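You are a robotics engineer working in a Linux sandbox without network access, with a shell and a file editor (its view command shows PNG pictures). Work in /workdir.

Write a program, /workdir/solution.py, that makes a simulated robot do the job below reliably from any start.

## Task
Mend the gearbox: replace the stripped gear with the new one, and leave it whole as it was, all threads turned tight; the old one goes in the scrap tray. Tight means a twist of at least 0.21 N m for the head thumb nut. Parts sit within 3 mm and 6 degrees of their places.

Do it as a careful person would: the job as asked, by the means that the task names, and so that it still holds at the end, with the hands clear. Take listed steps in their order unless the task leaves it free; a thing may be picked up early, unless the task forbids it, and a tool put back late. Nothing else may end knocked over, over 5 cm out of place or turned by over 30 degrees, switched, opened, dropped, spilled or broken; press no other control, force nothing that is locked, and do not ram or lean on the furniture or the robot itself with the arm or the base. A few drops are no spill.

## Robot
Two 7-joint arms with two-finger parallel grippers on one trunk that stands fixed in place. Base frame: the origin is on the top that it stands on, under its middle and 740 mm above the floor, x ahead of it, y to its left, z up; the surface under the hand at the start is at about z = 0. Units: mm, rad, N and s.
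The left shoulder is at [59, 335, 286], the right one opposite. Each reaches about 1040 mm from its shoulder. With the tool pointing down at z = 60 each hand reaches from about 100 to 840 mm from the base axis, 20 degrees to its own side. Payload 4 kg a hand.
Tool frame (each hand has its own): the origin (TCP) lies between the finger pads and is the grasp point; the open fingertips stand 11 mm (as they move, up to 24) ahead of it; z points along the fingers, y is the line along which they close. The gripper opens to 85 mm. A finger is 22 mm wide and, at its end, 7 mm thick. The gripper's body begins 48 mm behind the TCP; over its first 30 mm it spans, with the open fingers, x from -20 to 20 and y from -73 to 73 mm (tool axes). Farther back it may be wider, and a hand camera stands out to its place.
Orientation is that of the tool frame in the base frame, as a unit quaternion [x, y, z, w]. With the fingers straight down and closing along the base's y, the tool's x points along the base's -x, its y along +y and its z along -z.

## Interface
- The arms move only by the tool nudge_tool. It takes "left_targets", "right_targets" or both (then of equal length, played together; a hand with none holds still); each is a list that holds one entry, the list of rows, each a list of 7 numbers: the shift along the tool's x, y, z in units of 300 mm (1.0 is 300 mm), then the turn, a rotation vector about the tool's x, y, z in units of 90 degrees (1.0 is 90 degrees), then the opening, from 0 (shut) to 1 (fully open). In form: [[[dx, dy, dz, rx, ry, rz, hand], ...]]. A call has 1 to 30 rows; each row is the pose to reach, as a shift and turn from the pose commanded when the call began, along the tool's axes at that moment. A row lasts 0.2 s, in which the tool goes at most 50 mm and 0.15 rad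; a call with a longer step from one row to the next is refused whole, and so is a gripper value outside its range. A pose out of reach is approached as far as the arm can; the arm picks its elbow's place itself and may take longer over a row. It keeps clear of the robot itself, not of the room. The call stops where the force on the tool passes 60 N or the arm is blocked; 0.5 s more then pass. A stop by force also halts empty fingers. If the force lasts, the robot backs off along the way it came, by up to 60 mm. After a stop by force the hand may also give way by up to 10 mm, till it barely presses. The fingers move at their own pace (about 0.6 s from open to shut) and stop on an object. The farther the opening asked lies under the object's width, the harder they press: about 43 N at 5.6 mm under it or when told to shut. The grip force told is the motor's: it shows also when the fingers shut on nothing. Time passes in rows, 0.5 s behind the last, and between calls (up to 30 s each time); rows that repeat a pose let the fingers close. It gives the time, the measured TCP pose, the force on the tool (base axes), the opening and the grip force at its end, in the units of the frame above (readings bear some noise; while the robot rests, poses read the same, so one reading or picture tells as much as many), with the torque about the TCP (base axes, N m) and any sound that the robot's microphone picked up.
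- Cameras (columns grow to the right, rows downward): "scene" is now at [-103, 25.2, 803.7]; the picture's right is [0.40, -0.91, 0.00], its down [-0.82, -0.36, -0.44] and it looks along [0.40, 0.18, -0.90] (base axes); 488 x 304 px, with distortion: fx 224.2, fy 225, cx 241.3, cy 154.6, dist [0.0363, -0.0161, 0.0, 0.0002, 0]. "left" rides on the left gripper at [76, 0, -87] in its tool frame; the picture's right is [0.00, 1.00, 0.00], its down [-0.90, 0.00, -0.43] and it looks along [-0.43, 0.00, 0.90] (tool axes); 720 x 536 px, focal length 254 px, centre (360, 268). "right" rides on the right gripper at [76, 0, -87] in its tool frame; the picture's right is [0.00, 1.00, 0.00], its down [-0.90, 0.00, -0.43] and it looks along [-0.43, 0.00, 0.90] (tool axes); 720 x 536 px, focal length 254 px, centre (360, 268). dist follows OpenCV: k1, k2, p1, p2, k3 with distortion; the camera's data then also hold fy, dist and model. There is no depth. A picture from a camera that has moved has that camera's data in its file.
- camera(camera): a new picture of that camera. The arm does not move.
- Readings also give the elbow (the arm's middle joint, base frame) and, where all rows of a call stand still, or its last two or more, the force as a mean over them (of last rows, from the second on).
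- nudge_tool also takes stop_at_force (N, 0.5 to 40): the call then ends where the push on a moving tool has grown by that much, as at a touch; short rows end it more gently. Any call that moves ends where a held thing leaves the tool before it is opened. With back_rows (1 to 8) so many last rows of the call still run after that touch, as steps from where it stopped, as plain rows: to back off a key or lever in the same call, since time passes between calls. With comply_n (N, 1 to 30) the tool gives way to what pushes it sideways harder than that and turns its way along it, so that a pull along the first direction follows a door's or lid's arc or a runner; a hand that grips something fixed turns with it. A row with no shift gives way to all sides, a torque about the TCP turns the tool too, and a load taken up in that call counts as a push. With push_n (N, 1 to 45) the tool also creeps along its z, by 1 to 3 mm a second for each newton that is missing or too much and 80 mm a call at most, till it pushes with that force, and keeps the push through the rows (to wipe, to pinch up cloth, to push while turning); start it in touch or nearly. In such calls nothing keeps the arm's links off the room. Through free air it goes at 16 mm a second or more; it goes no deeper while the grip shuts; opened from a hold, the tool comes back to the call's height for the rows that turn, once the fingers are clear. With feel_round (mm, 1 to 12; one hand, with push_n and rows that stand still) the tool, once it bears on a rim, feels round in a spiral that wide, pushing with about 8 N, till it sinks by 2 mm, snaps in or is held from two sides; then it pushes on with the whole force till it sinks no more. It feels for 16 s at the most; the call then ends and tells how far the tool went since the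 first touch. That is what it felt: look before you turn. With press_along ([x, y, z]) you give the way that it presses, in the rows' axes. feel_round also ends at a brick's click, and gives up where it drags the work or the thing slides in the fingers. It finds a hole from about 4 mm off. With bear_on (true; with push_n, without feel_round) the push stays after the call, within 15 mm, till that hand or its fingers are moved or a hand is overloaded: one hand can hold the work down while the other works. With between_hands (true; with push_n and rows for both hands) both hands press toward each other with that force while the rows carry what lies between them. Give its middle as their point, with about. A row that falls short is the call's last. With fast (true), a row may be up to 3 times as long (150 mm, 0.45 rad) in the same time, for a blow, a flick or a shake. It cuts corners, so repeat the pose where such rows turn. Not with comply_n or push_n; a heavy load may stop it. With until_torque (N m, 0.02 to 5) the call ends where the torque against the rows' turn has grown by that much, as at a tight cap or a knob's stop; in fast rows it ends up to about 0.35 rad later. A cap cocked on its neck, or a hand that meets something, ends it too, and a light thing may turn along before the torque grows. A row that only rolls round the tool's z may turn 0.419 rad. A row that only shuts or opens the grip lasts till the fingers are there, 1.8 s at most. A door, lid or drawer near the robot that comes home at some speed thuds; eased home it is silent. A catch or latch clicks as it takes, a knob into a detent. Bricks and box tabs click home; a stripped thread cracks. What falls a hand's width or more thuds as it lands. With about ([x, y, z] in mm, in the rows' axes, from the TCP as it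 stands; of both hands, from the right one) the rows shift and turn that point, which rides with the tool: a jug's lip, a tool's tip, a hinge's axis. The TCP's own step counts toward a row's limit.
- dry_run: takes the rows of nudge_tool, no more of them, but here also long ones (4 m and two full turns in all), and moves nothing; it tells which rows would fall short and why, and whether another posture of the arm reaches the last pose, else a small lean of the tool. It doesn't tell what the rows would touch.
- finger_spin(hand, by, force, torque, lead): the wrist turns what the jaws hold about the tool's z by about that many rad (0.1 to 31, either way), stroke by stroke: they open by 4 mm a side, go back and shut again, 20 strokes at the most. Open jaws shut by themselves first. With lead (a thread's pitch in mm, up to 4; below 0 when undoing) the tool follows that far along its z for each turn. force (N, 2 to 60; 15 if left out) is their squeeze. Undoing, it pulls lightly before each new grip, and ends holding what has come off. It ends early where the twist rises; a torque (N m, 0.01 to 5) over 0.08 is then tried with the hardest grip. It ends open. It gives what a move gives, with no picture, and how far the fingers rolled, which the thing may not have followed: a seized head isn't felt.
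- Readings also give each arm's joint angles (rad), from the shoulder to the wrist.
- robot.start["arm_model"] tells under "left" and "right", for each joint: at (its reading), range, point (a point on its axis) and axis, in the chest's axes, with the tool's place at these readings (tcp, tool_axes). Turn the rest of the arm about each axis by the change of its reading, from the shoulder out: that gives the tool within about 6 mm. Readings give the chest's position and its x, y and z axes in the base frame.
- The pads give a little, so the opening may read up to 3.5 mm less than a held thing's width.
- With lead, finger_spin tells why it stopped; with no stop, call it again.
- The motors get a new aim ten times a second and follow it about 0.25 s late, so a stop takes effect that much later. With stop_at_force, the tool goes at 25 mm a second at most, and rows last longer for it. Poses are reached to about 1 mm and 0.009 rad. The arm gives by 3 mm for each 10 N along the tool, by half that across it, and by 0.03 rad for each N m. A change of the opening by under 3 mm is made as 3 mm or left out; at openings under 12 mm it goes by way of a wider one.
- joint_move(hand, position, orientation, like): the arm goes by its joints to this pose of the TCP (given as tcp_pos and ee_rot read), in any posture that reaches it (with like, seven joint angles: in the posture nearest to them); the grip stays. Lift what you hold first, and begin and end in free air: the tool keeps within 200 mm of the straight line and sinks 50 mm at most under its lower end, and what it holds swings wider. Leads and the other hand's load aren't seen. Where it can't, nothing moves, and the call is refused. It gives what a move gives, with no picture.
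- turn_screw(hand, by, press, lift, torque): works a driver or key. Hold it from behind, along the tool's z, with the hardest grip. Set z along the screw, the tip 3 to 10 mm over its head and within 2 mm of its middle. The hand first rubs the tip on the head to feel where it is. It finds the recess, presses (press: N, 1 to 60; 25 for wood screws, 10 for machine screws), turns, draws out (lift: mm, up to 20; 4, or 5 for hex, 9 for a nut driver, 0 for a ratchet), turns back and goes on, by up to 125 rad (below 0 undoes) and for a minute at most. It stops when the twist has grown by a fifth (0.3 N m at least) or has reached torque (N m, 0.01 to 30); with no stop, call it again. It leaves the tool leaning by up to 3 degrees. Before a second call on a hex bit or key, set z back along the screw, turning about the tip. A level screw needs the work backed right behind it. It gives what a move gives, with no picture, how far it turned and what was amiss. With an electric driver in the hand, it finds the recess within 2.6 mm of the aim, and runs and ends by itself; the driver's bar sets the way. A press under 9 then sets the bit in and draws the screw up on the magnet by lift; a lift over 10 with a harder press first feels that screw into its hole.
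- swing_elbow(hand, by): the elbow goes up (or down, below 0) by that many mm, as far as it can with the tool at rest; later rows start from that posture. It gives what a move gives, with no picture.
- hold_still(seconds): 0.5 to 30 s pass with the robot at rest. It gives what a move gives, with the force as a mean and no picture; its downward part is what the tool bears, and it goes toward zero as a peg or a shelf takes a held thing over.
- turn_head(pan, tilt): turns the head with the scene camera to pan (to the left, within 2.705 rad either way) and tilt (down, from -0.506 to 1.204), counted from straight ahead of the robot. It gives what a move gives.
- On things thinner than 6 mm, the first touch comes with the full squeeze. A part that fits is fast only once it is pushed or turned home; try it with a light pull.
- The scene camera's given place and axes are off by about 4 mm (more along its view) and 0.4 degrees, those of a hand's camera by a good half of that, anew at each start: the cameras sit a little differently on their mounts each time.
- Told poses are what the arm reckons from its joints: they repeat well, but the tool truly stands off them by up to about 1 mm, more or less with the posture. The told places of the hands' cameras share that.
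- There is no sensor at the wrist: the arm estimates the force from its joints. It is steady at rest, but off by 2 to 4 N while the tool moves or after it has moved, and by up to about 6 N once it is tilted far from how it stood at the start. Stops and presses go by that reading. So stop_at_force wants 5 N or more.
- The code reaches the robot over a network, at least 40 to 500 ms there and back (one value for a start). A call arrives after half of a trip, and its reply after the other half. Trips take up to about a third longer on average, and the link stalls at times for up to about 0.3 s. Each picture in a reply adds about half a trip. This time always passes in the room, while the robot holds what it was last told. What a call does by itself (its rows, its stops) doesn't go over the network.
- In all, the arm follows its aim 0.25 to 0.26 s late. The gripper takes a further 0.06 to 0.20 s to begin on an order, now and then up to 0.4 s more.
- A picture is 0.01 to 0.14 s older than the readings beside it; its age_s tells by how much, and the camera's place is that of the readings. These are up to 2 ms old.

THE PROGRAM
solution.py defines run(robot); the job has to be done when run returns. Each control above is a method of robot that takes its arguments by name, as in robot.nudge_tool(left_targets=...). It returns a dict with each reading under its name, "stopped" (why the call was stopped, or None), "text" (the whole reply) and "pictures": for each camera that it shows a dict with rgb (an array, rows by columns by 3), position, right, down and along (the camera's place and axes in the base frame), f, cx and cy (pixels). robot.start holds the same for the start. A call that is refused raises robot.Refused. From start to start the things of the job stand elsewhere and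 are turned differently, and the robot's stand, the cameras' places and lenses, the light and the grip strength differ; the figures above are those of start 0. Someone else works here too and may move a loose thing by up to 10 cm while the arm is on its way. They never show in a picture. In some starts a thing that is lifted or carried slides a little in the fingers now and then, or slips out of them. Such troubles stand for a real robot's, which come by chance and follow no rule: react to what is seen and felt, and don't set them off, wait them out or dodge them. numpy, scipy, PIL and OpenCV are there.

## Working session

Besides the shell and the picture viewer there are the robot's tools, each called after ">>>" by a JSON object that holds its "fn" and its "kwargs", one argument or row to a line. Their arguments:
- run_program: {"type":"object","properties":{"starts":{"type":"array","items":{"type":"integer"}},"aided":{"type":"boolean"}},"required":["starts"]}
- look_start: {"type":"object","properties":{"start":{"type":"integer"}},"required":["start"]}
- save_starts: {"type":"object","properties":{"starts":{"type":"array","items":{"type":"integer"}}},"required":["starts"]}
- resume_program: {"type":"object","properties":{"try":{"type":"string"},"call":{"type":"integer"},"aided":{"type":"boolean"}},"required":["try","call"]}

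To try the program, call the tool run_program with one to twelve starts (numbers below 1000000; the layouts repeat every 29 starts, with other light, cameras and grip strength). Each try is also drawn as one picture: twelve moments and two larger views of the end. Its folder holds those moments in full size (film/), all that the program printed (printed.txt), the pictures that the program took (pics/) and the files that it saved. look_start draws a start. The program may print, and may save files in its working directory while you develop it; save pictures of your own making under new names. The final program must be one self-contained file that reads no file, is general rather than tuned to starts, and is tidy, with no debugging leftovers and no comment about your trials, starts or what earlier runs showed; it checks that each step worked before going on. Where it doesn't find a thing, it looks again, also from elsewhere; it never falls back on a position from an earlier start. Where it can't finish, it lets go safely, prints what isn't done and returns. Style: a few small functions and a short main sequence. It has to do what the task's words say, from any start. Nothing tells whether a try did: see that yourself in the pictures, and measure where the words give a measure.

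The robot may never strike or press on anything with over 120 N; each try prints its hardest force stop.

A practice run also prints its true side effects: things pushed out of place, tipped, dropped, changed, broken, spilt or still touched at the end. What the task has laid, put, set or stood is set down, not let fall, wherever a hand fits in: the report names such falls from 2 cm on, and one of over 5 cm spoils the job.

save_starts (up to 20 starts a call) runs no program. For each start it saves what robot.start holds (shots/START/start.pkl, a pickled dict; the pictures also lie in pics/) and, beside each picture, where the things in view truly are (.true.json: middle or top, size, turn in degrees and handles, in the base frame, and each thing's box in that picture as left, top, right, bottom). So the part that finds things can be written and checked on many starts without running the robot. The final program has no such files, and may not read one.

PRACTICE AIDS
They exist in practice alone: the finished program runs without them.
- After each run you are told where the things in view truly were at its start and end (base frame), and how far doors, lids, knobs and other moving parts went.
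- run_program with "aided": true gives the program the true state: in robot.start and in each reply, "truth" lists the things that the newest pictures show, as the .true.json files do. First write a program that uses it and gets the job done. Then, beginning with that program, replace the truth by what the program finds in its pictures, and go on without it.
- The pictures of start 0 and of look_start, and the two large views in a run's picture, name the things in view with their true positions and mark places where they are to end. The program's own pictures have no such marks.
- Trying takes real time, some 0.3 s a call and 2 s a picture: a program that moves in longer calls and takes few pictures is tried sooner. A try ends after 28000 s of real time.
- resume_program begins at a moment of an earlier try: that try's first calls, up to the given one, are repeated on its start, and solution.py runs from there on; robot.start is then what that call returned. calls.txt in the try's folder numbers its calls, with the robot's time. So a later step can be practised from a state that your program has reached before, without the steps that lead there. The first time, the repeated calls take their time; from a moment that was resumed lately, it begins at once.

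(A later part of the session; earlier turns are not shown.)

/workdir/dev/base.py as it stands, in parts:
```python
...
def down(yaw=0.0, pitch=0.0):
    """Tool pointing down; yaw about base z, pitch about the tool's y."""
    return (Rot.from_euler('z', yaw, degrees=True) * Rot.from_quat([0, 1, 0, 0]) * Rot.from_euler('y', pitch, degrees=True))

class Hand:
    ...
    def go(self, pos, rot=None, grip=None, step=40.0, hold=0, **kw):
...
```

>>> {"fn": "run_program", "kwargs": {
  "starts": [0],
  "aided": true
}}

```text
start 0: the program ran to its end; ended at 34 s after 31 calls; force stops 1, the hardest at 60 N; side effects: none; picture: runs/004_start0/film.png
truly, at the start (base frame, mm): new gear middle [142.0, -9.0, 12.0], turned 178.0 degrees; bearing block middle [315.0, -90.0, 62.0], turned -90.0 degrees; swash plate middle [310.0, -90.0, 91.0], turned -90.0 degrees; rotor head middle [315.0, -90.0, 115.0], turned -90.0 degrees; head thumb nut middle [315.0, -90.0, 136.0], turned -90.0 degrees; stripped gear middle [315.0, -90.0, 44.0], turned -90.0 degrees; scrap tray top [265.0, 282.0, 4.0], turned 164.0 degrees; tail rotor middle [620.0, 125.0, 541.0], turned to -0.0 degrees (shut 0.0, open 360.0); blue tool box lid middle [623.0, -445.0, 270.0], turned to -0.0 degrees (shut 0.0, open 100.0); leaflet middle [548.0, -24.0, 133.0], turned -90.0 degrees; scrap tray middle [265.0, 282.0, 13.0], turned 164.0 degrees; blue tool box middle [631.0, -448.0, 115.0], turned 65.0 degrees
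truly, at the end (base frame, mm): new gear middle [142.0, -9.0, 12.0], turned 178.0 degrees; bearing block middle [315.0, -90.0, 62.0], turned -90.0 degrees; swash plate middle [310.0, -90.0, 91.0], turned -90.0 degrees; rotor head middle [315.0, -90.0, 115.0], turned -90.0 degrees; head thumb nut middle [315.0, -90.0, 136.0], turned -89.0 degrees; stripped gear middle [315.0, -90.0, 44.0], turned -90.0 degrees; scrap tray top [265.0, 282.0, 4.0], turned 164.0 degrees; tail rotor middle [620.0, 125.0, 541.0], turned to -0.0 degrees (shut 0.0, open 360.0); leaflet middle [548.0, -24.0, 133.0], turned -90.0 degrees; scrap tray middle [265.0, 282.0, 13.0], turned 164.0 degrees; folded orange t-shirt middle [320.0, -473.0, 31.0], turned -89.0 degrees; folded orange t-shirt middle [328.0, -468.0, 10.0], turned -91.0 degrees
truly, parts that move: tail rotor turns from 0 (shut) to 360 (open) degrees: -0 at the start, -0 to -0 on the way, -0 at the end; blue tool box lid turns from 0 (shut) to 100 (open) degrees: -0 at the start, -0 to -0 on the way, -0 at the end
0, 0.001]
left_wrist_force: [-0.3, 0.4, 0.0]
left_wrist_torque: [-0.01, 0.01, -0.08]
left_gripper_width: 85.1
left_gripper_force: 0.0
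left_joint angles: [-0.169, 0.248, -0.696, 1.559, 0.161, 1.393, 2.602]
left_elbow: [157.0, 354.0, 695.0]
right_tcp_pos: [229.5, -90.4, 99.5]
right_ee_rot: [-0.003, 1.0, -0.001, -0.002]
right_wrist_force: [-1.0, 0.3, 0.0]
right_wrist_torque: [-0.19, -0.22, 0.04]
right_gripper_width: 85.1
right_gripper_force: 0.0
right_joint angles: [0.15, 0.63, -1.124, 2.262, 0.85, 0.782, 1.278]
right_elbow: [302.2, -302.3, 628.9]
right joints allow a turn about the tool's z of: [6.283, -2.269]
chest position: [-0.1, 0.1, 285.9]
chest axes: [[1.0, 0.0, 0.0], [0.0, 1.0, 0.0], [0.0, 0.0, 1.0]]
head pan, tilt: [0.417, 1.119]
stops so far: 1, the hardest at 60 N
clock: 30.9
left_tcp_pos: [419.3, 188.3, 331.2]
left_ee_rot: [0.0, 1.0, 0.0, 0.001]
left_wrist_force: [-0.3, 0.2, -0.2]
left_wrist_torque: [0.01, 0.02, -0.05]
left_gripper_width: 85.1
left_gripper_force: 0.1
left_joint angles: [-0.169, 0.246, -0.696, 1.559, 0.161, 1.391, 2.602]
left_elbow: [156.0, 353.1, 695.1]
right_tcp_pos: [240.6, -89.3, 90.6]
right_ee_rot: [0.0, 0.976, 0.001, -0.216]
right_wrist_force: [-0.5, 1.9, 1.2]
right_wrist_torque: [-0.26, -0.29, 0.08]
right_gripper_width: 85.1
right_gripper_force: 0.1
right_joint angles: [-0.07, 0.99, -1.208, 1.991, 0.618, 1.054, 1.703]
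right_elbow: [407.0, -363.9, 522.0]
right joints allow a turn about the tool's z of: [6.283, -2.094]
chest position: [-0.1, 0.1, 285.9]
chest axes: [[1.0, 0.0, 0.0], [0.0, 1.0, 0.0], [0.0, 0.0, 1.0]]
head pan, tilt: [0.417, 1.119]
stops so far: 1, the hardest at 60 N
clock: 33.0
left_tcp_pos: [419.3, 188.4, 331.0]
left_ee_rot: [0.0, 1.0, -0.001, 0.001]
left_wrist_force: [0.0, 0.1, -0.2]
left_wrist_torque: [0.01, 0.08, -0.06]
left_gripper_width: 85.1
left_gripper_force: 0.1
left_joint angles: [-0.171, 0.248, -0.696, 1.559, 0.161, 1.393, 2.602]
left_elbow: [157.0, 354.0, 695.0]
right_tcp_pos: [239.4, -90.9, 199.9]
right_ee_rot: [0.002, 1.0, 0.003, 0.001]
right_wrist_force: [-0.3, 0.1, -0.5]
right_wrist_torque: [0.11, -0.17, 0.1]
right_gripper_width: 85.1
right_gripper_force: 0.1
right_joint angles: [-0.143, 0.494, -1.452, 2.091, 0.572, 1.058, 1.545]
right_elbow: [250.0, -369.0, 659.1]
right joints allow a turn about the tool's z of: [5.236, -2.443]
chest position: [-0.1, 0.1, 285.9]
chest axes: [[1.0, 0.0, 0.0], [0.0, 1.0, 0.0], [0.0, 0.0, 1.0]]
head pan, tilt: [0.417, 1.119]
stops so far: 1, the hardest at 60 N
```

```bash
cd /workdir/runs/004_start0; ls . pics film; cat calls.txt | cut -c1-200; grep -n -i -B22 -A3 -m1 "stop" printed.txt | cut -c1-400; sed -n 2,30p printed.txt
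```

```text
.:
calls.txt
film
film.png
pics
printed.txt
solution.py

film:
00_0s.png
01_6s.png
02_6s.png
03_14s.png
04_14s.png
05_19s.png
06_19s.png
07_27s.png
08_27s.png
09_33s.png
10_33s.png
11_34s.png

pics:
000_left.json
000_left.png
000_right.json
000_right.png
000_scene.json
000_scene.png
003_right.json
003_right.png
005_right.json
005_right.png
008_right.json
008_right.png
010_right.json
010_right.png
012_right.json
012_right.png
015_right.json
015_right.png
017_right.json
017_right.png
019_right.json
019_right.png
022_right.json
022_right.png
024_right.json
024_right.png
026_right.json
026_right.png
029_right.json
029_right.png
031_right.json
031_right.png
033_right.json
033_right.png
036_right.json
036_right.png
1 1.7 s nudge_tool
2 3.1 s nudge_tool
3 3.4 s camera
4 4.5 s nudge_tool
5 4.8 s camera
6 6.2 s nudge_tool
7 6.5 s camera
8 8.0 s nudge_tool
9 8.4 s camera
10 9.9 s nudge_tool
11 10.2 s camera
12 13.6 s nudge_tool
13 13.9 s camera
14 15.4 s nudge_tool
15 15.7 s camera
16 17.0 s nudge_tool
17 17.3 s camera
18 19.1 s nudge_tool
19 19.5 s camera
20 21.1 s nudge_tool
21 21.4 s camera
22 23.2 s nudge_tool
23 23.4 s camera
24 26.8 s nudge_tool
25 27.1 s camera
26 28.9 s nudge_tool
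27 29.1 s camera
28 30.9 s nudge_tool
29 31.2 s camera
30 33.0 s nudge_tool
31 33.2 s camera
1-[{'name': 'new gear', 'centre': [142.0, -9.0, 12.0], 'size': [83.0, 83.0, 23.0], 'yaw': 178.0, 'tilt': 0, 'foot_top_z': [0.0, 23.0]}, {'name': 'bearing block', 'centre': [315.0, -90.0, 62.0], 'size': [128.0, 30.0, 12.0], 'yaw': -90.0, 'tilt': 0, 'foot_top_z': [56.0, 68.0]}, {'name': 'swash plate', 'centre': [310.0, -90.0, 91.0], 'size': [62.0, 58.0, 18.0], 'yaw': -90.0, 'tilt': 0, 'foot_top_z': 
2-clock: 1.7
3-left_tcp_pos: [419.3, 188.6, 331.0]
4-left_ee_rot: [0.0, 1.0, 0.0, 0.001]
5-left_wrist_force: [0.1, 0.1, -0.2]
6-left_wrist_torque: [-0.03, 0.04, 0.01]
7-left_gripper_width: 85.1
8-left_gripper_force: 0.1
9-left_joint angles: [-0.171, 0.248, -0.696, 1.559, 0.161, 1.393, 2.602]
10-left_elbow: [156.2, 354.0, 695.0]
11-right_tcp_pos: [314.4, -89.8, 300.2]
12-right_ee_rot: [0.001, 1.0, -0.001, 0.001]
13-right_wrist_force: [-0.3, -0.8, -0.3]
14-right_wrist_torque: [0.29, -0.33, 0.05]
15-right_gripper_width: 85.1
16-right_gripper_force: 0.0
17-right_joint angles: [0.009, 0.208, -0.897, 1.733, 0.173, 1.281, 2.196]
18-right_elbow: [142.0, -336.9, 699.1]
19-right joints allow a turn about the tool's z of: [5.411, -1.92]
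20-chest position: [-0.1, 0.1, 285.9]
21-chest axes: [[1.0, 0.0, 0.0], [0.0, 1.0, 0.0], [0.0, 0.0, 1.0]]
22-head pan, tilt: [0.417, 1.119]
23:dict_keys(['stopped', 'text', 'clock', 'left_tcp_pos', 'left_ee_rot', 'left_wrist_force', 'left_wrist_torque', 'left_gripper_width', 'left_gripper_force', 'left_joint angles', 'left_elbow', 'right_tcp_pos', 'right_ee_rot', 'right_wrist_force', 'right_wrist_torque', 'right_gripper_width', 'right_gripper_force', 'right_joint angles', 'right_elbow', "right joints allow a turn about the tool's z of
24-clock: 3.1
25-left_tcp_pos: [419.2, 188.6, 331.1]
26-left_ee_rot: [0.0, 1.0, -0.001, 0.001]
clock: 1.7
left_tcp_pos: [419.3, 188.6, 331.0]
left_ee_rot: [0.0, 1.0, 0.0, 0.001]
left_wrist_force: [0.1, 0.1, -0.2]
left_wrist_torque: [-0.03, 0.04, 0.01]
left_gripper_width: 85.1
left_gripper_force: 0.1
left_joint angles: [-0.171, 0.248, -0.696, 1.559, 0.161, 1.393, 2.602]
left_elbow: [156.2, 354.0, 695.0]
right_tcp_pos: [314.4, -89.8, 300.2]
right_ee_rot: [0.001, 1.0, -0.001, 0.001]
right_wrist_force: [-0.3, -0.8, -0.3]
right_wrist_torque: [0.29, -0.33, 0.05]
right_gripper_width: 85.1
right_gripper_force: 0.0
right_joint angles: [0.009, 0.208, -0.897, 1.733, 0.173, 1.281, 2.196]
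right_elbow: [142.0, -336.9, 699.1]
right joints allow a turn about the tool's z of: [5.411, -1.92]
chest position: [-0.1, 0.1, 285.9]
chest axes: [[1.0, 0.0, 0.0], [0.0, 1.0, 0.0], [0.0, 0.0, 1.0]]
head pan, tilt: [0.417, 1.119]
dict_keys(['stopped', 'text', 'clock', 'left_tcp_pos', 'left_ee_rot', 'left_wrist_force', 'left_wrist_torque', 'left_gripper_width', 'left_gripper_force', 'left_joint angles', 'left_elbow', 'right_tcp_pos', 'right_ee_rot', 'right_wrist_force', 'right_wrist_torque', 'right_gripper_width', 'right_gripper_force', 'right_joint angles', 'right_elbow', "right joints allow a turn about the tool's z of", 'chest position', 'chest axes', 'head pan, tilt', 'truth', 'pictures']) dict_keys([])
clock: 3.1
left_tcp_pos: [419.2, 188.6, 331.1]
left_ee_rot: [0.0, 1.0, -0.001, 0.001]
left_wrist_force: [0.1, 0.1, -0.2]
left_wrist_torque: [-0.01, 0.02, -0.01]
left_gripper_width: 85.1
left_gripper_force: 0.0
```

View /workdir/runs/004_start0/film.png

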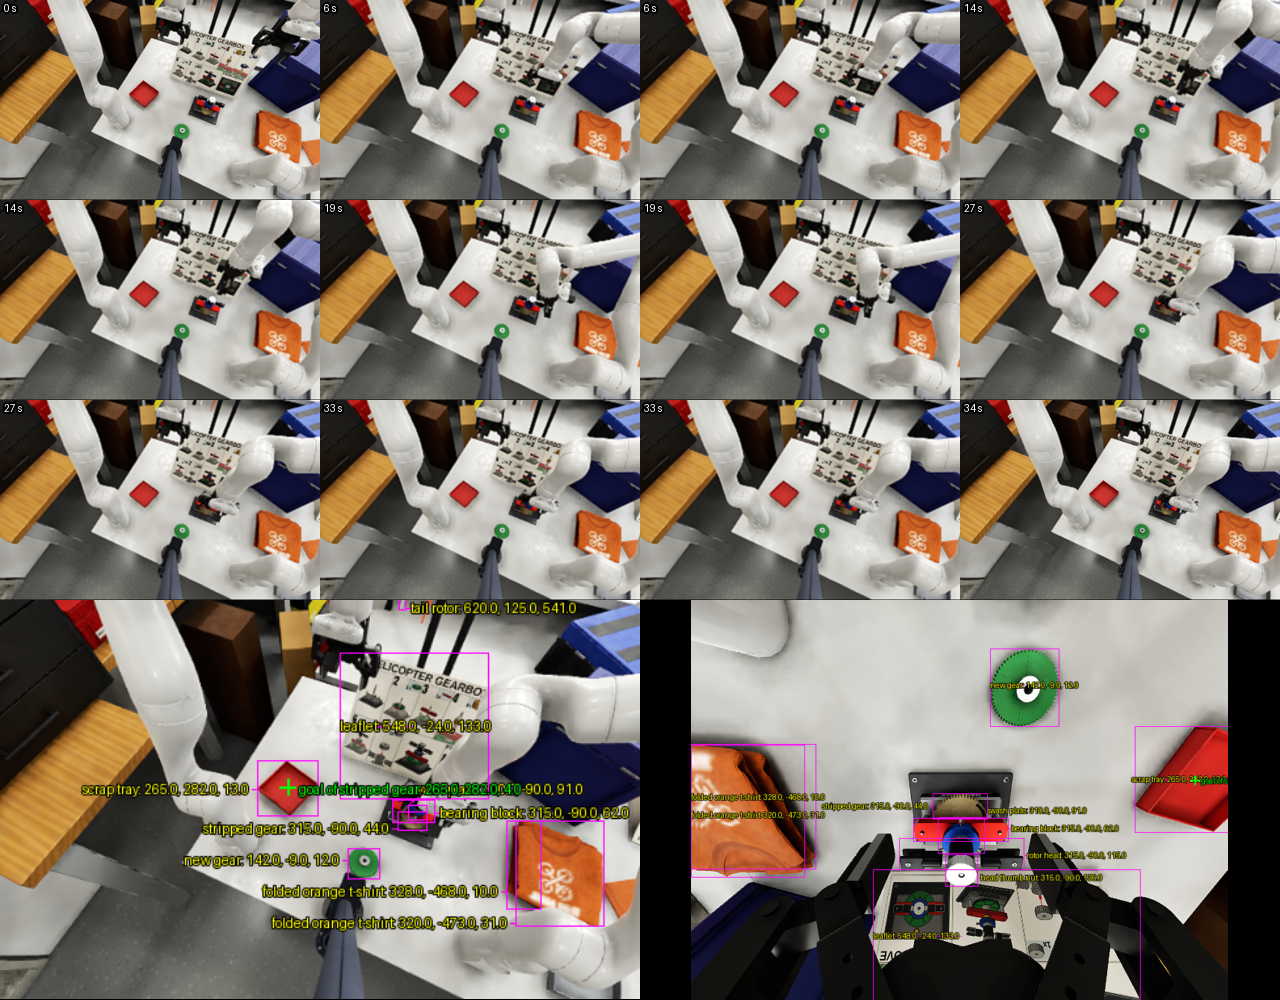

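```bash
cd /workdir; cat > dev/mont.py <<'E'
import sys,cv2,numpy as np
# usage: mont.py out cols scale x0 y0 x1 y1 files...
out,cols,sc=sys.argv[1],int(sys.argv[2]),float(sys.argv[3]); x0,y0,x1,y1=map(int,sys.argv[4:8])
ims=[]
for f in sys.argv[8:]:
    a=cv2.imread(f)[y0:y1,x0:x1]; a=cv2.resize(a,None,fx=sc,fy=sc,interpolation=cv2.INTER_CUBIC if sc>1 else cv2.INTER_AREA)
    cv2.putText(a,'/'.join(f.split('/')[-3::2])[-28:] if f.count('/')>=2 else f[-24:],(3,14),0,0.45,(0,255,255),1); ims.append(a)
H=max(a.shape[0] for a in ims);W=max(a.shape[1] for a in ims)
ims=[cv2.copyMakeBorder(a,0,H-a.shape[0],0,W-a.shape[1],0) for a in ims]
while len(ims)%cols: ims.append(np.zeros_like(ims[0]))
cv2.imwrite(out,np.vstack([np.hstack(ims[i:i+cols]) for i in range(0,len(ims),cols)]))
E
P=runs/004_start0/pics; python3 dev/mont.py m.png 2 1.0 0 0 720 536 $P/00{3,5,8}_right.png $P/010_right.png;  python3 dev/mont.py l.png 2 1.0 0 0 720 536 $P/0{17,19,22,24,31,33}_right.png; grep -n -i "stopped\|stops so" runs/004_start0/printed.txt | head -5 | cut -c1-300
```

```text
23:dict_keys(['stopped', 'text', 'clock', 'left_tcp_pos', 'left_ee_rot', 'left_wrist_force', 'left_wrist_torque', 'left_gripper_width', 'left_gripper_force', 'left_joint angles', 'left_elbow', 'right_tcp_pos', 'right_ee_rot', 'right_wrist_force', 'right_wrist_torque', 'right_gripper_width', 'right_g
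239:stops so far: 1, the hardest at 60 N
240:stopped in row 2 (right hand): the force on the tool passed its limit at 60 N (the readings are from after the stop); the commanded pose is now the measured one
262:stops so far: 1, the hardest at 60 N
284:stops so far: 1, the hardest at 60 N
```

View /workdir/m.png

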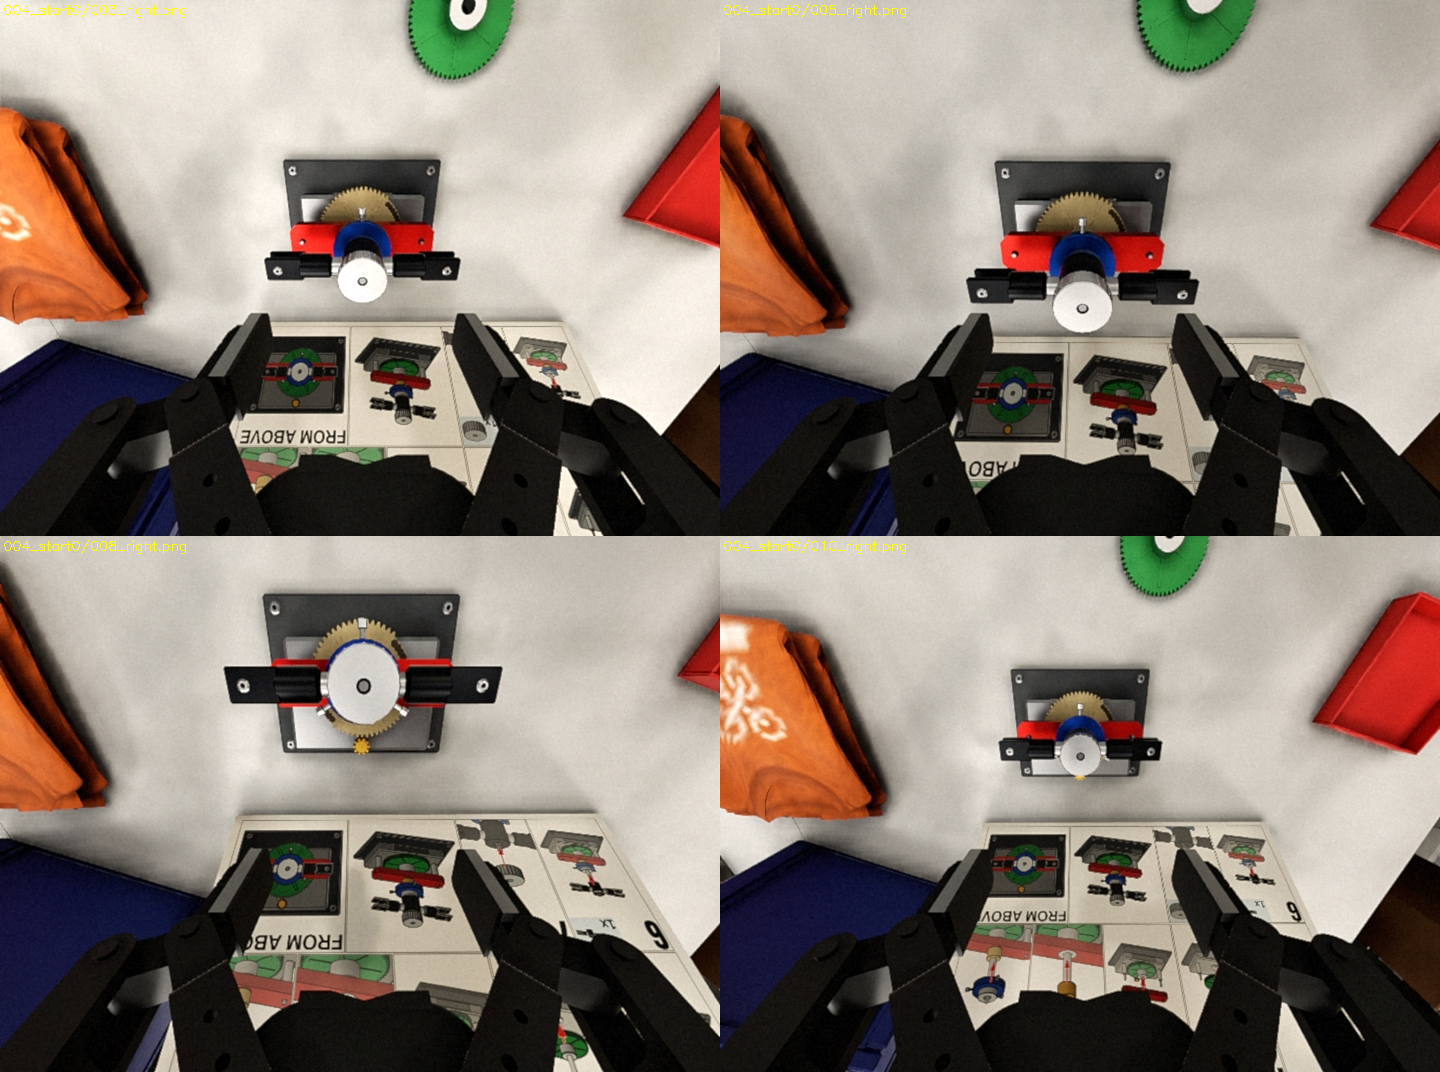

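View /workdir/l.png

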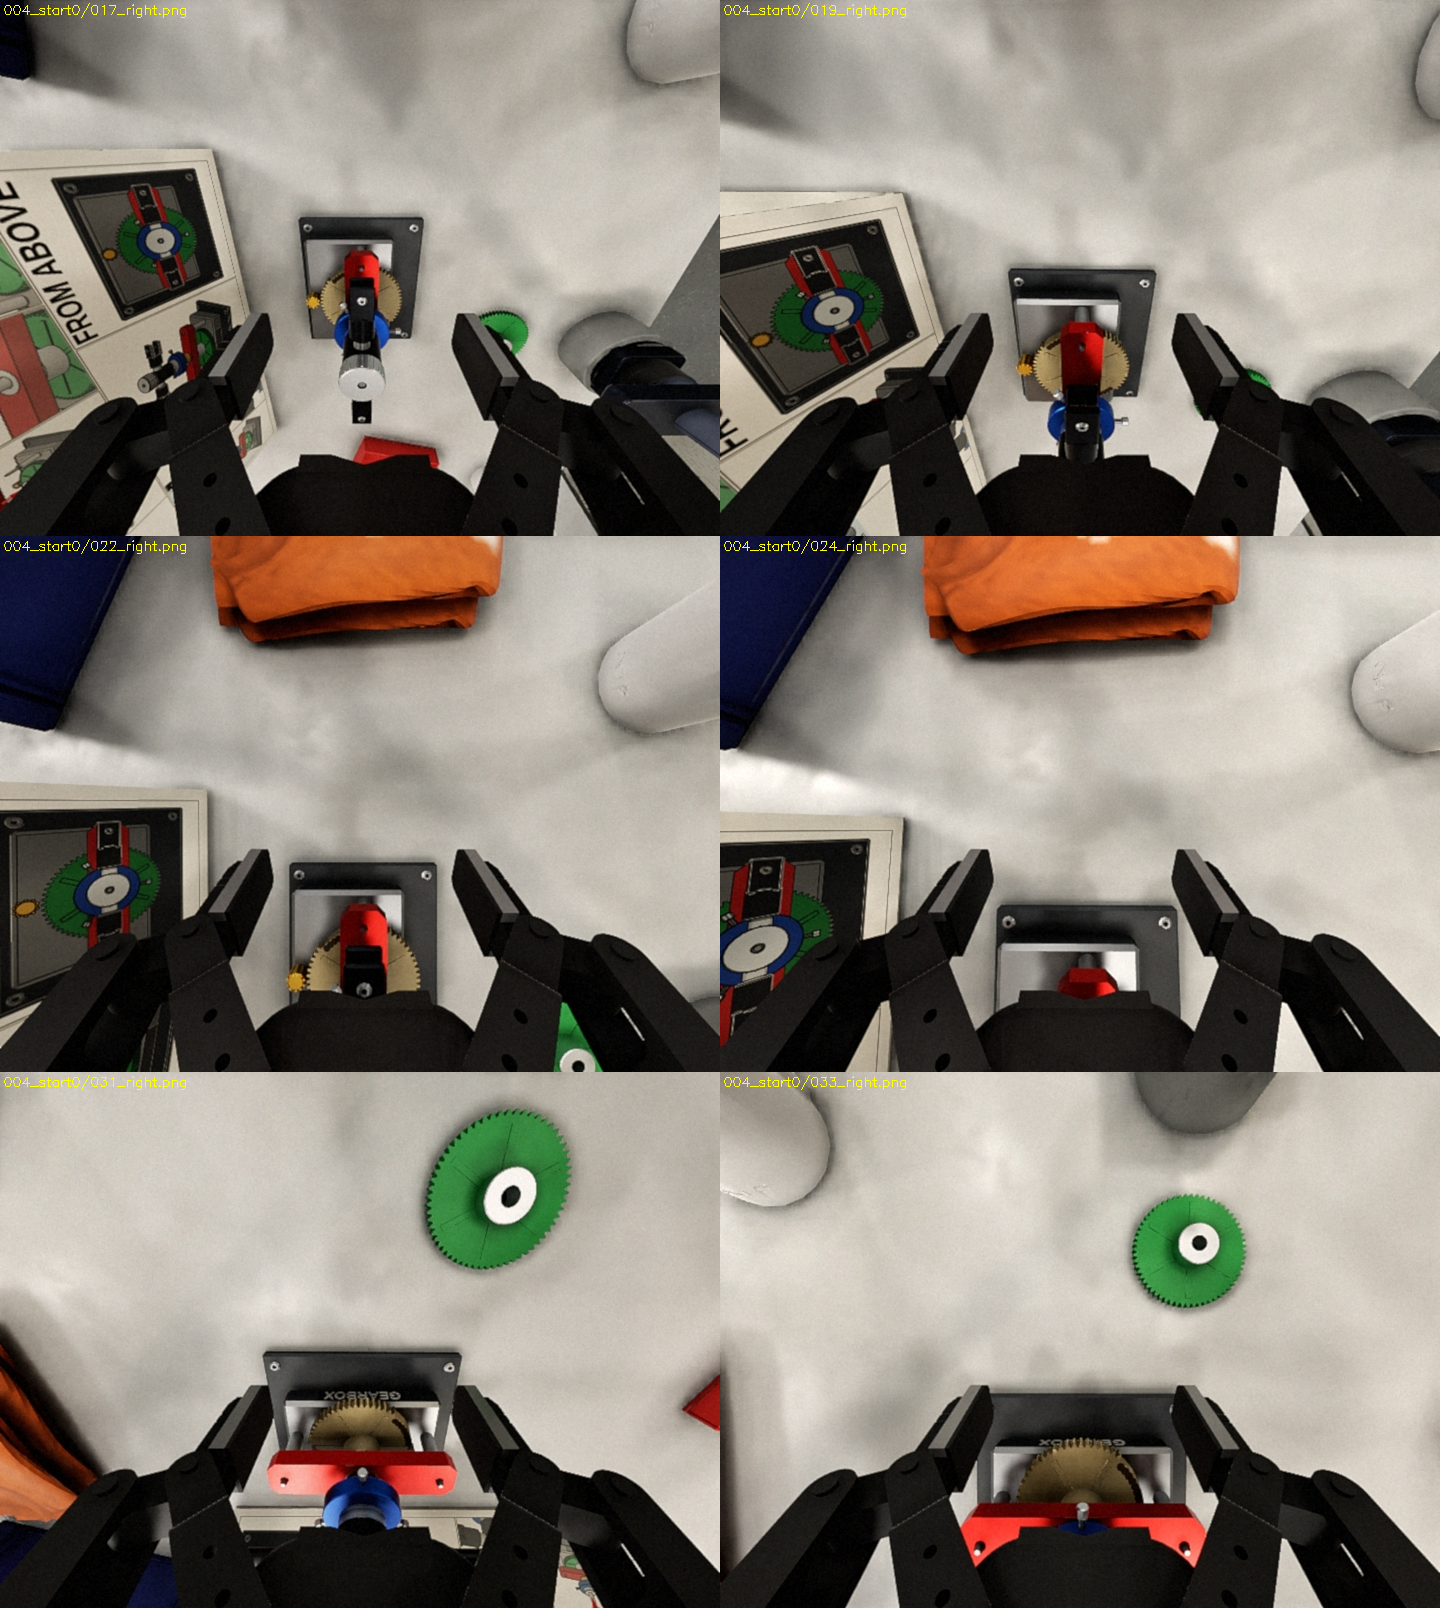

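```bash
cd /workdir; cat >> dev/base.py <<'E'
    def show(self, tag=''):
        r = self.last
        e = (self.rot * down().inv()).as_rotvec(degrees=True)
        extra = [l for l in r['text'].split('\n') if not l.startswith(('left_', 'right_', 'chest', 'head pan', 'clock', 'stops so far', 'left joints', 'right joints'))]
        print(tag, self.side, 't', r['clock'], 'pos', self.pos.round(1), 'z', self.rot.apply([0,0,1]).round(3), 'y', self.rot.apply([0,1,0]).round(3), 'F', self.force, 'T', self.torque, 'w', self.width, r[self.side + '_gripper_force'], 'q', r[self.side + '_joint angles'], extra)
    def snap(self):
        return self.robot.camera(camera=self.side)
    def truth(self):
        for t in self.last.get('truth', []):
            if t['name'] not in ('leaflet', 'tail rotor') and 'blue' not in t['name'] and 'shirt' not in t['name'] and 'centre' in t: print('   ', t['name'], t['centre'], t['yaw'], t['tilt'], t['foot_top_z'])
E
cat dev/base.py > solution.py; cat >> solution.py <<'E'
def run(robot):
    R = Hand(robot, 'right'); L = Hand(robot, 'left')
    L.go([315, 100, 300], down(90, 30)); L.show()
    for p, pitch in [([315, 20, 130], 45), ([315, 20, 60], 70), ([315, 10, 55], 88), ]:
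        L.go(p, down(90, pitch)); L.show(); L.snap()
    L.go([315, 40, 70], down(90, 75)); L.show()
    L.go([250, -10, 70], down(130, 75)); L.show(); L.snap()
    L.go([240, -30, 50], down(135, 85)); L.show(); L.snap()
    L.go([240, -20, 80], down(135, 80)); L.show(); L.snap()
    R.go([315, -90, 250], down(0)); R.show()
    R.go([315, -90, 154], down(0), grip=0.6); R.show()
    R.go([315, -90, 154], down(0)); R.show(); R.snap(); L.snap()
    R.go([315, -90, 154], down(0), grip=0.3, hold=3); R.show(); R.snap(); L.snap()
E
```

```text
(no output)
```

>>> {"fn": "run_program", "kwargs": {
  "starts": [0],
  "aided": true
}}

```text
start 0: the program ran to its end; ended at 25 s after 22 calls; force stops 0; side effects: rotor nut is still touched; picture: runs/005_start0/film.png
truly, at the start (base frame, mm): new gear middle [142.0, -9.0, 12.0], turned 178.0 degrees; bearing block middle [315.0, -90.0, 62.0], turned -90.0 degrees; swash plate middle [310.0, -90.0, 91.0], turned -90.0 degrees; rotor head middle [315.0, -90.0, 115.0], turned -90.0 degrees; head thumb nut middle [315.0, -90.0, 136.0], turned -90.0 degrees; stripped gear middle [315.0, -90.0, 44.0], turned -90.0 degrees; scrap tray top [265.0, 282.0, 4.0], turned 164.0 degrees; tail rotor middle [620.0, 125.0, 541.0], turned to -0.0 degrees (shut 0.0, open 360.0); blue tool box lid middle [623.0, -445.0, 270.0], turned to -0.0 degrees (shut 0.0, open 100.0); leaflet middle [548.0, -24.0, 133.0], turned -90.0 degrees; scrap tray middle [265.0, 282.0, 13.0], turned 164.0 degrees; blue tool box middle [631.0, -448.0, 115.0], turned 65.0 degrees
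truly, at the end (base frame, mm): new gear middle [142.0, -9.0, 12.0], turned 178.0 degrees; bearing block middle [315.0, -90.0, 62.0], turned -90.0 degrees; shaft collar middle [315.0, -90.0, 75.0], turned -90.0 degrees; swash plate middle [310.0, -90.0, 91.0], turned -90.0 degrees; rotor head middle [315.0, -90.0, 115.0], turned -90.0 degrees; head thumb nut middle [315.0, -90.0, 136.0], turned -90.0 degrees; stripped gear middle [315.0, -90.0, 44.0], turned -90.0 degrees; scrap tray top [265.0, 283.0, 4.0], turned 164.0 degrees; leaflet middle [548.0, -24.0, 133.0], turned -90.0 degrees; scrap tray middle [265.0, 283.0, 13.0], turned 164.0 degrees; folded orange t-shirt middle [320.0, -473.0, 31.0], turned -89.0 degrees; folded orange t-shirt middle [328.0, -468.0, 10.0], turned -91.0 degrees
truly, parts that move: tail rotor turns from 0 (shut) to 360 (open) degrees: -0 at the start, -0 to -0 on the way, -0 at the end; blue tool box lid turns from 0 (shut) to 100 (open) degrees: -0 at the start, -0 to -0 on the way, -0 at the end
t 7.7 pos [315.3  19.7  59.6] z [ 0.002 -0.942 -0.336] y [-1.    -0.    -0.005] F [-2.2  0.7 -3.4] T [-0.31 -0.02  0.38] w 85.1 0.1 q [-0.766, 1.794, -1.129, 2.381, -0.585, -0.25, 2.608] []
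 left t 9.6 pos [314.4  10.9  58.5] z [ 0.007 -0.999 -0.033] y [-1.    -0.007 -0.005] F [-3.1  0.3 -1.2] T [-0.05  0.15  0.37] w 85.1 0.1 q [-0.894, 2.025, -0.977, 2.22, -0.426, 0.113, 2.724] ['the left forearm leant on something, up to 26 N']
 left t 11.3 pos [315.5  40.   66.8] z [-0.001 -0.964 -0.266] y [-1.    -0.001  0.01 ] F [-2.2 -0.1 -2.6] T [-0.18 -0.11  0.15] w 85.1 0.0 q [-0.852, 1.772, -1.051, 2.356, -0.524, -0.075, 2.594] ['the left forearm leant on something, up to 25 N']
 left t 12.6 pos [300.1  27.7  67.1] z [ 0.157 -0.953 -0.261] y [-0.987 -0.163  0.002] F [-0.4  0.5 -0.7] T [ 0.02  0.07 -0.08] w 85.1 0.1 q [-0.899, 2.042, -1.096, 2.531, -0.305, -0.499, 2.498] ['left hand out of reach, approached as far as the arm can: row 2 (row 2: joint 4 at its end (1 is at the shoulder); short by 13.0 mm and 0.105 rad)']
 left t 14.4 pos [300.1  26.6  66.6] z [ 0.163 -0.951 -0.263] y [-0.986 -0.169  0.002] F [-2.6  0.4 -3.3] T [-0.43 -0.04  0.13] w 85.1 0.0 q [-0.942, 2.149, -1.166, 2.532, -0.515, -0.571, 2.733] ['left hand out of reach, approached as far as the arm can: row 1 (row 1: joint 4 at its end (1 is at the shoulder); short by 16.0 mm and 0.122 rad)']
 left t 15.8 pos [300.   26.5  66.8] z [ 0.163 -0.952 -0.259] y [-0.986 -0.169  0.002] F [-2.2  0.7 -1.7] T [-0.18  0.08  0.18] w 85.1 0.1 q [-0.965, 2.201, -1.203, 2.532, -0.62, -0.611, 2.845] ['left hand out of reach, approached as far as the arm can: row 1 (row 1: joint 2, 4 at its end (1 is at the shoulder); short by 15.0 mm and 0.122 rad)']
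 right t 18.2 pos [314.3 -90.2 250.5] z [ 0.002 -0.    -1.   ] y [0.002 1.    0.   ] F [ 0.1 -0.2 -0.8] T [-0.16 -0.34 -0.03] w 85.1 0.0 q [0.045, 0.264, -0.874, 1.852, 0.223, 1.127, 2.142] []
 right t 19.6 pos [314.5 -90.1 153.6] z [-0.002 -0.002 -1.   ] y [ 0.002  1.    -0.002] F [-0.7 -1.   0. ] T [ 0.1  -0.35 -0.2 ] w 51.2 0.1 q [0.164, 0.426, -0.777, 2.028, 0.398, 0.843, 1.972] []
 right t 20.6 pos [315.9 -89.1 154.6] z [ 0.002  0.002 -1.   ] y [0.002 1.    0.002] F [ 0.1 -0.2 -0.3] T [-0.05 -0.26 -0.21] w 51.2 0.1 q [0.164, 0.424, -0.778, 2.025, 0.398, 0.843, 1.974] []
 right t 23.6 pos [314.8 -90.  153.5] z [-0.     0.004 -1.   ] y [-0.008  1.     0.004] F [-1.1  1.5 -0.2] T [ 0.45 -0.13 -0.28] w 31.9 41.8 q [0.157, 0.426, -0.782, 2.032, 0.398, 0.838, 1.984] []
```

```bash
cd /workdir; P=runs/005_start0/pics; ls $P | grep png; python3 dev/mont.py m.png 2 2.2 200 130 520 430 $(ls $P/*left.png | sed -n '2,4p;8,9p') $(ls $P/*right.png | tail -1)
```

```text
000_left.png
000_right.png
000_scene.png
004_left.png
006_left.png
008_left.png
012_left.png
014_left.png
016_left.png
021_right.png
022_left.png
025_right.png
026_left.png
```

View /workdir/m.png

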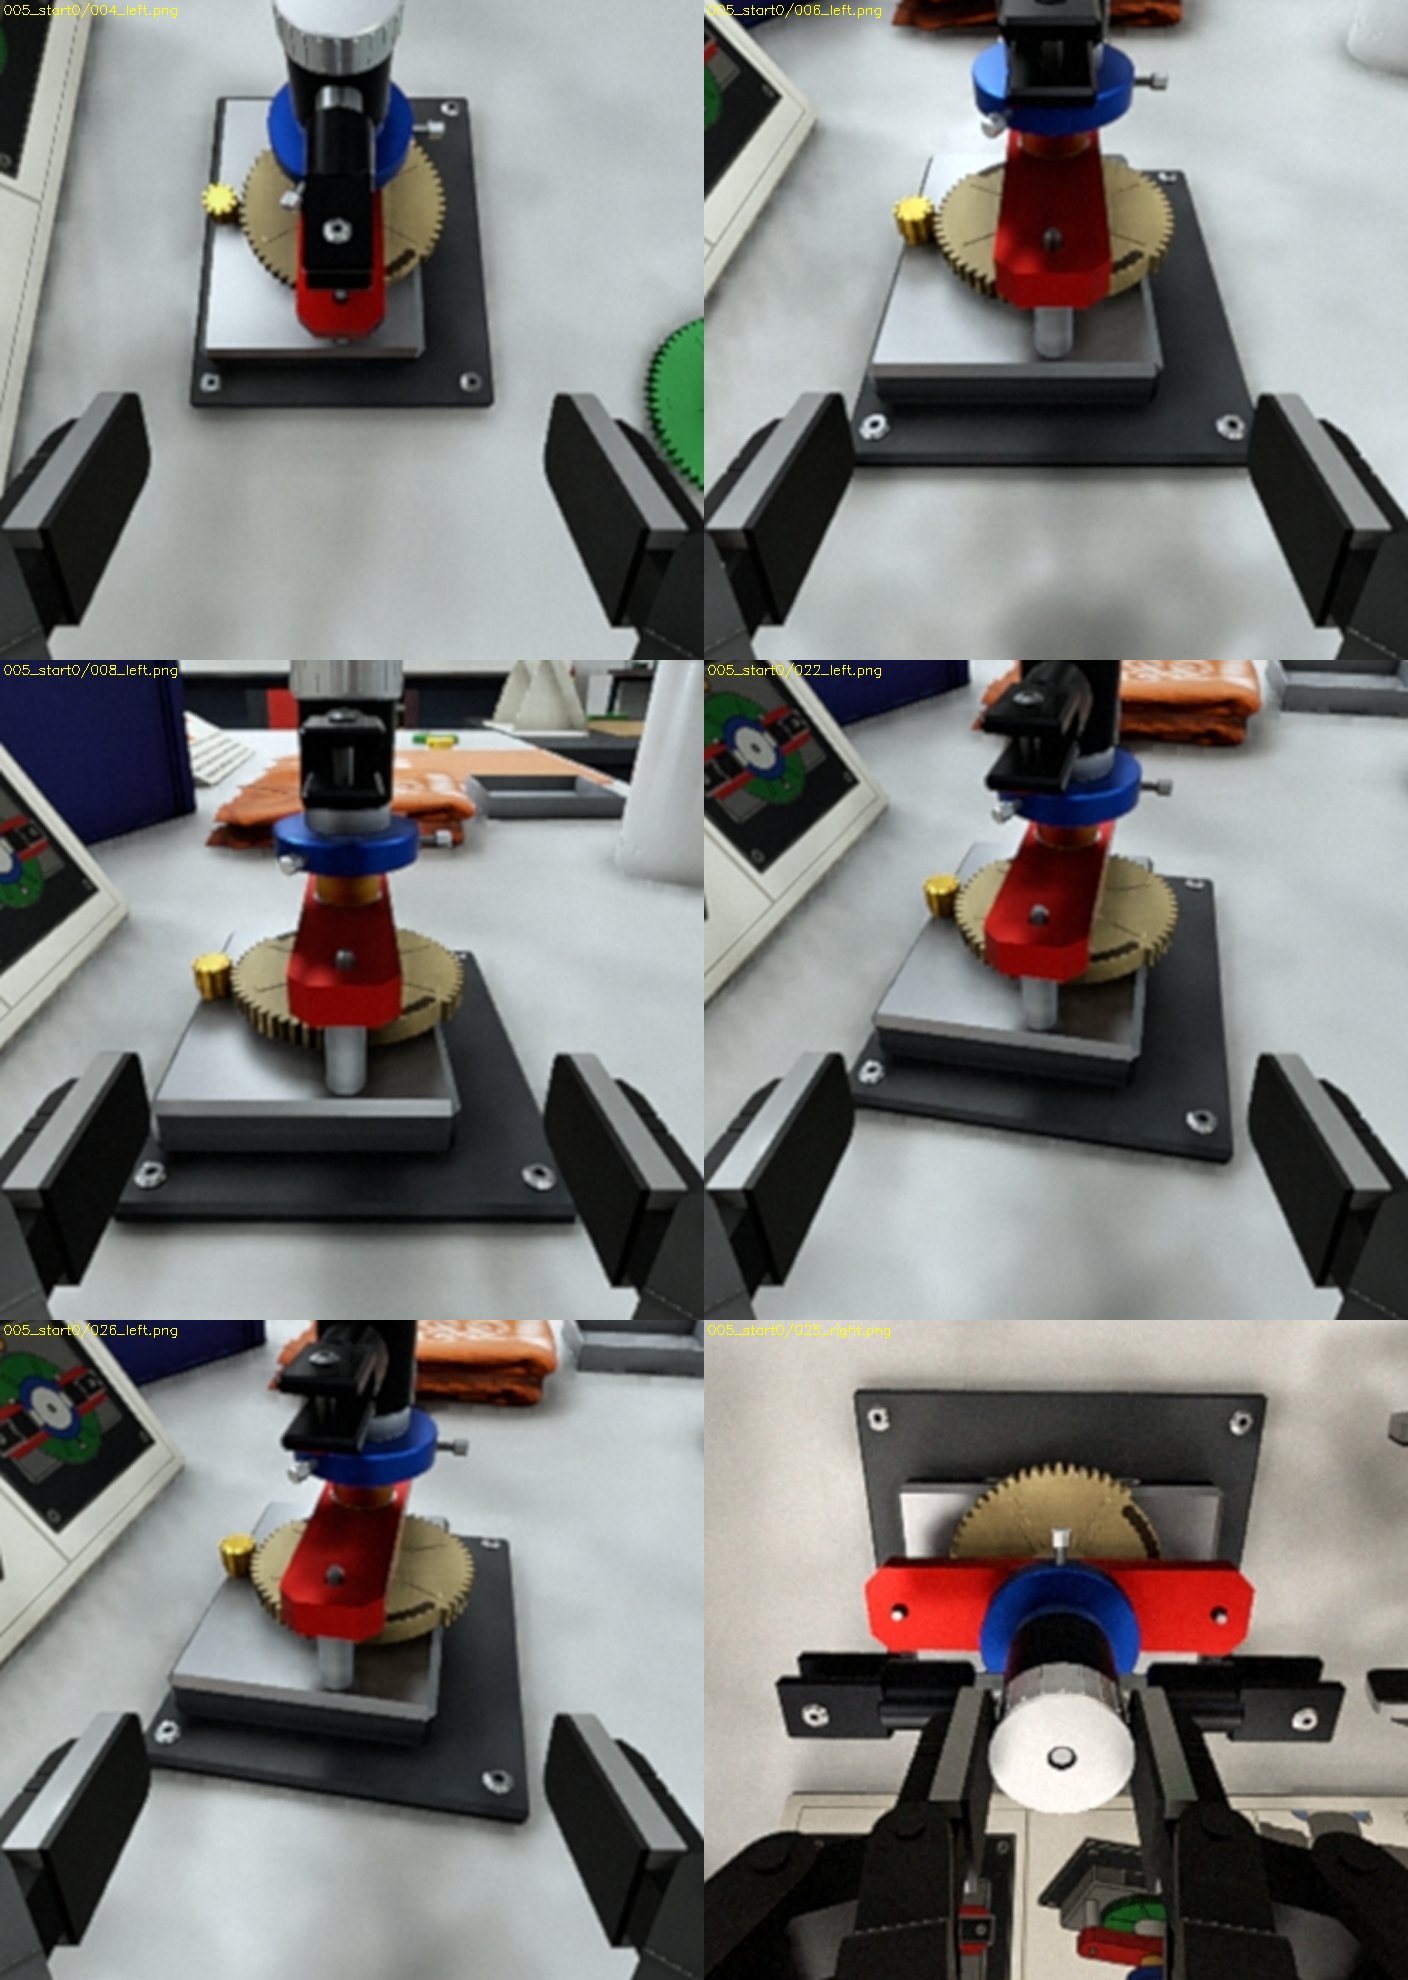

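View /workdir/runs/005_start0/film.png

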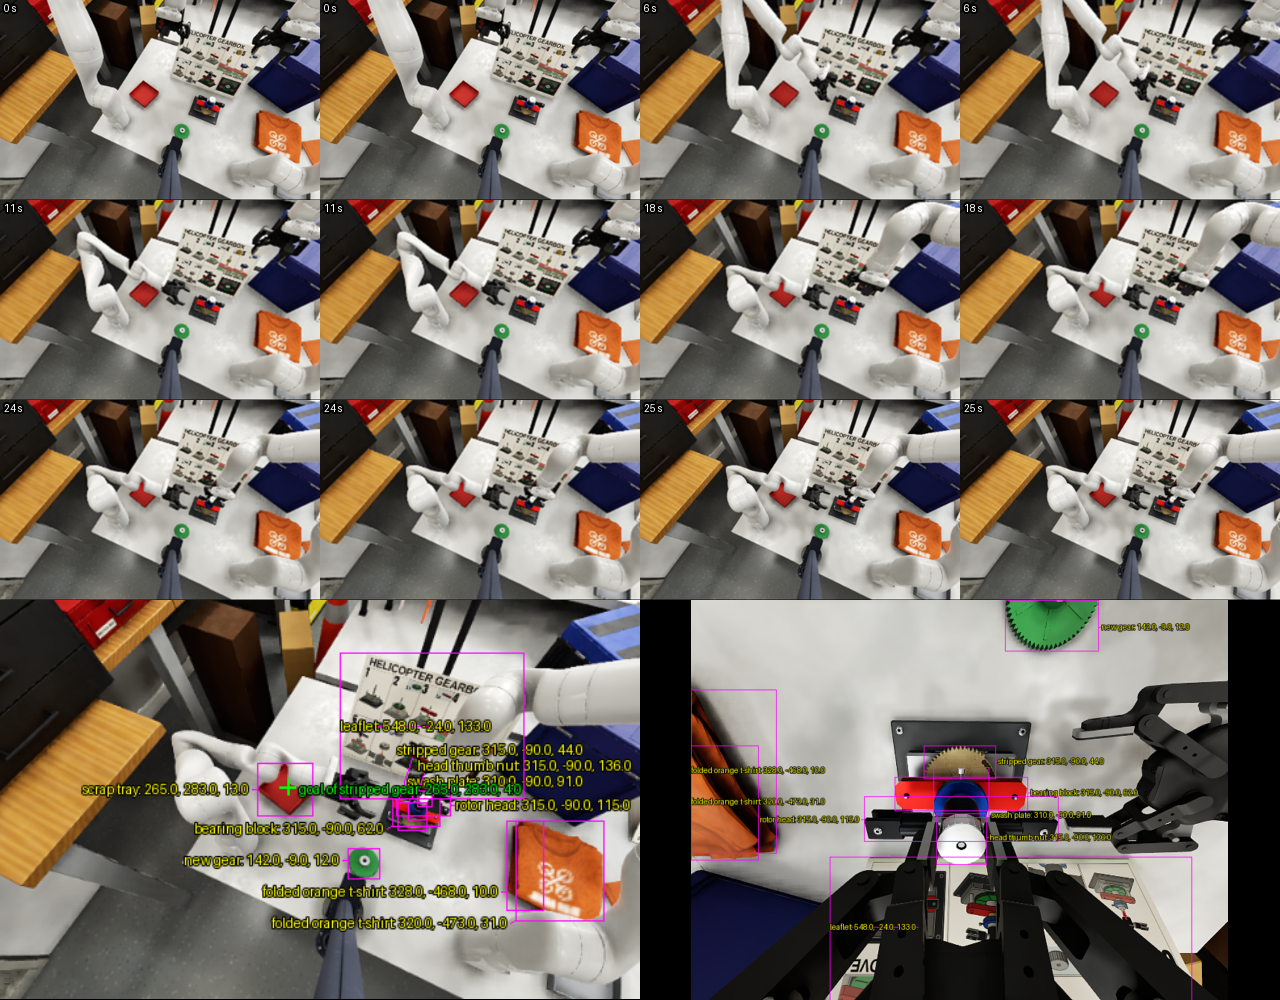

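```bash
cd /workdir; cat > dev/base.py <<'E'
import math
import numpy as np
import cv2
from scipy.spatial.transform import Rotation as Rot

CAM_AT = np.array([76.0, 0.0, -87.0])
CAM_ALONG = np.array([-0.4317, 0.0, 0.902])

def down(yaw=0.0, pitch=0.0):
    """Tool pointing down; yaw about base z, pitch about the tool's y."""
    return (Rot.from_euler('z', yaw, degrees=True) * Rot.from_quat([0, 1, 0, 0]) * Rot.from_euler('y', pitch, degrees=True))

class Hand:
    def __init__(self, robot, side):
        self.robot, self.side = robot, side
        self.read(robot.start); self.sync()
        self.grip = min(1.0, self.width / 85.0)
        if robot.start[side + '_gripper_force'] > 10: self.grip = 0.0
    def sync(self):
        self.cpos, self.crot = self.pos.copy(), self.rot
    def read(self, r):
        s = self.side
        self.last = r
        self.pos = np.array(r[s + '_tcp_pos'], float)
        self.rot = Rot.from_quat(r[s + '_ee_rot'])
        self.force = np.array(r[s + '_wrist_force'], float)
        self.torque = np.array(r[s + '_wrist_torque'], float)
        self.width = r[s + '_gripper_width']
        return r
    def rows(self, rows, **kw):
        return self.read(self.robot.nudge_tool(**{self.side + '_targets': [rows]}, **kw))
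    def go(self, pos=None, rot=None, grip=None, step=40.0, hold=0, **kw):
        rot = self.crot if rot is None else rot
        pos = self.cpos if pos is None else np.array(pos, float)
        if grip is not None: self.grip = grip
        while True:
            d = self.crot.inv().apply(pos - self.cpos)
            w = (self.crot.inv() * rot).as_rotvec()
            n = max(1, math.ceil(np.linalg.norm(d) / step), math.ceil(np.linalg.norm(w) / 0.14))
            m = min(n, 30 - hold)
            rows = [[*(d * k / n / 300), *(w * k / n / (math.pi / 2)), self.grip] for k in range(1, m + 1)]
            rows += [rows[-1]] * hold
            r = self.rows([[float(x) for x in q] for q in rows], **kw)
            self.cpos = self.cpos + self.crot.apply(d * m / n); self.crot = self.crot * Rot.from_rotvec(w * m / n)
            if r['stopped'] or 'out of reach' in r['text'] or 'push_n' in kw or 'comply_n' in kw: self.sync(); return r
            if m == n: return r
    def show(self, tag=''):
        r = self.last
        extra = [l for l in r['text'].split('\n') if not l.startswith(('left_', 'right_', 'chest', 'head pan', 'clock', 'stops so far', 'left joints', 'right joints'))]
        print(tag, self.side[0], 't', r['clock'], 'pos', self.pos.round(1), 'err', (self.pos-self.cpos).round(1), (self.rot*self.crot.inv()).as_rotvec(degrees=True).round(1), 'F', self.force, 'T', self.torque, 'w', self.width, r[self.side + '_gripper_force'], 'q', np.round(r[self.side + '_joint angles'],2), extra)
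    def snap(self):
        r = self.robot.camera(camera=self.side); self.last_truth = r.get('truth', []); return r
    def truth(self, *names):
        for t in self.last_truth:
            if any(n in t['name'] for n in names) and 'centre' in t: print('   ', t['name'], t['centre'], t['size'], t['yaw'], t['tilt'], t['foot_top_z'])
E
cat dev/base.py > solution.py; cat >> solution.py <<'E'
def run(robot):
    R = Hand(robot, 'right'); L = Hand(robot, 'left')
    L.go([315, 100, 300], down(90, 30)); L.show()
    L.go([300, 30, 130], down(100, 65)); L.show()
    R.go([315, -90, 250], down(0)); R.show()
    R.go([315, -90, 154.5], down(0), grip=0.55); R.show()
    for i in range(4):
        R.read(robot.finger_spin(hand='right', by=-25, force=30, lead=-1.0)); R.sync(); R.show('spin'); R.snap(); R.truth('nut', 'rotor head'); L.snap()
        if R.width < 34: break
    R.grip = 0
    R.go(R.cpos + [0,0,30], step=5); R.show(); R.snap(); R.truth('nut'); L.snap()
E
```

```text
(no output)
```

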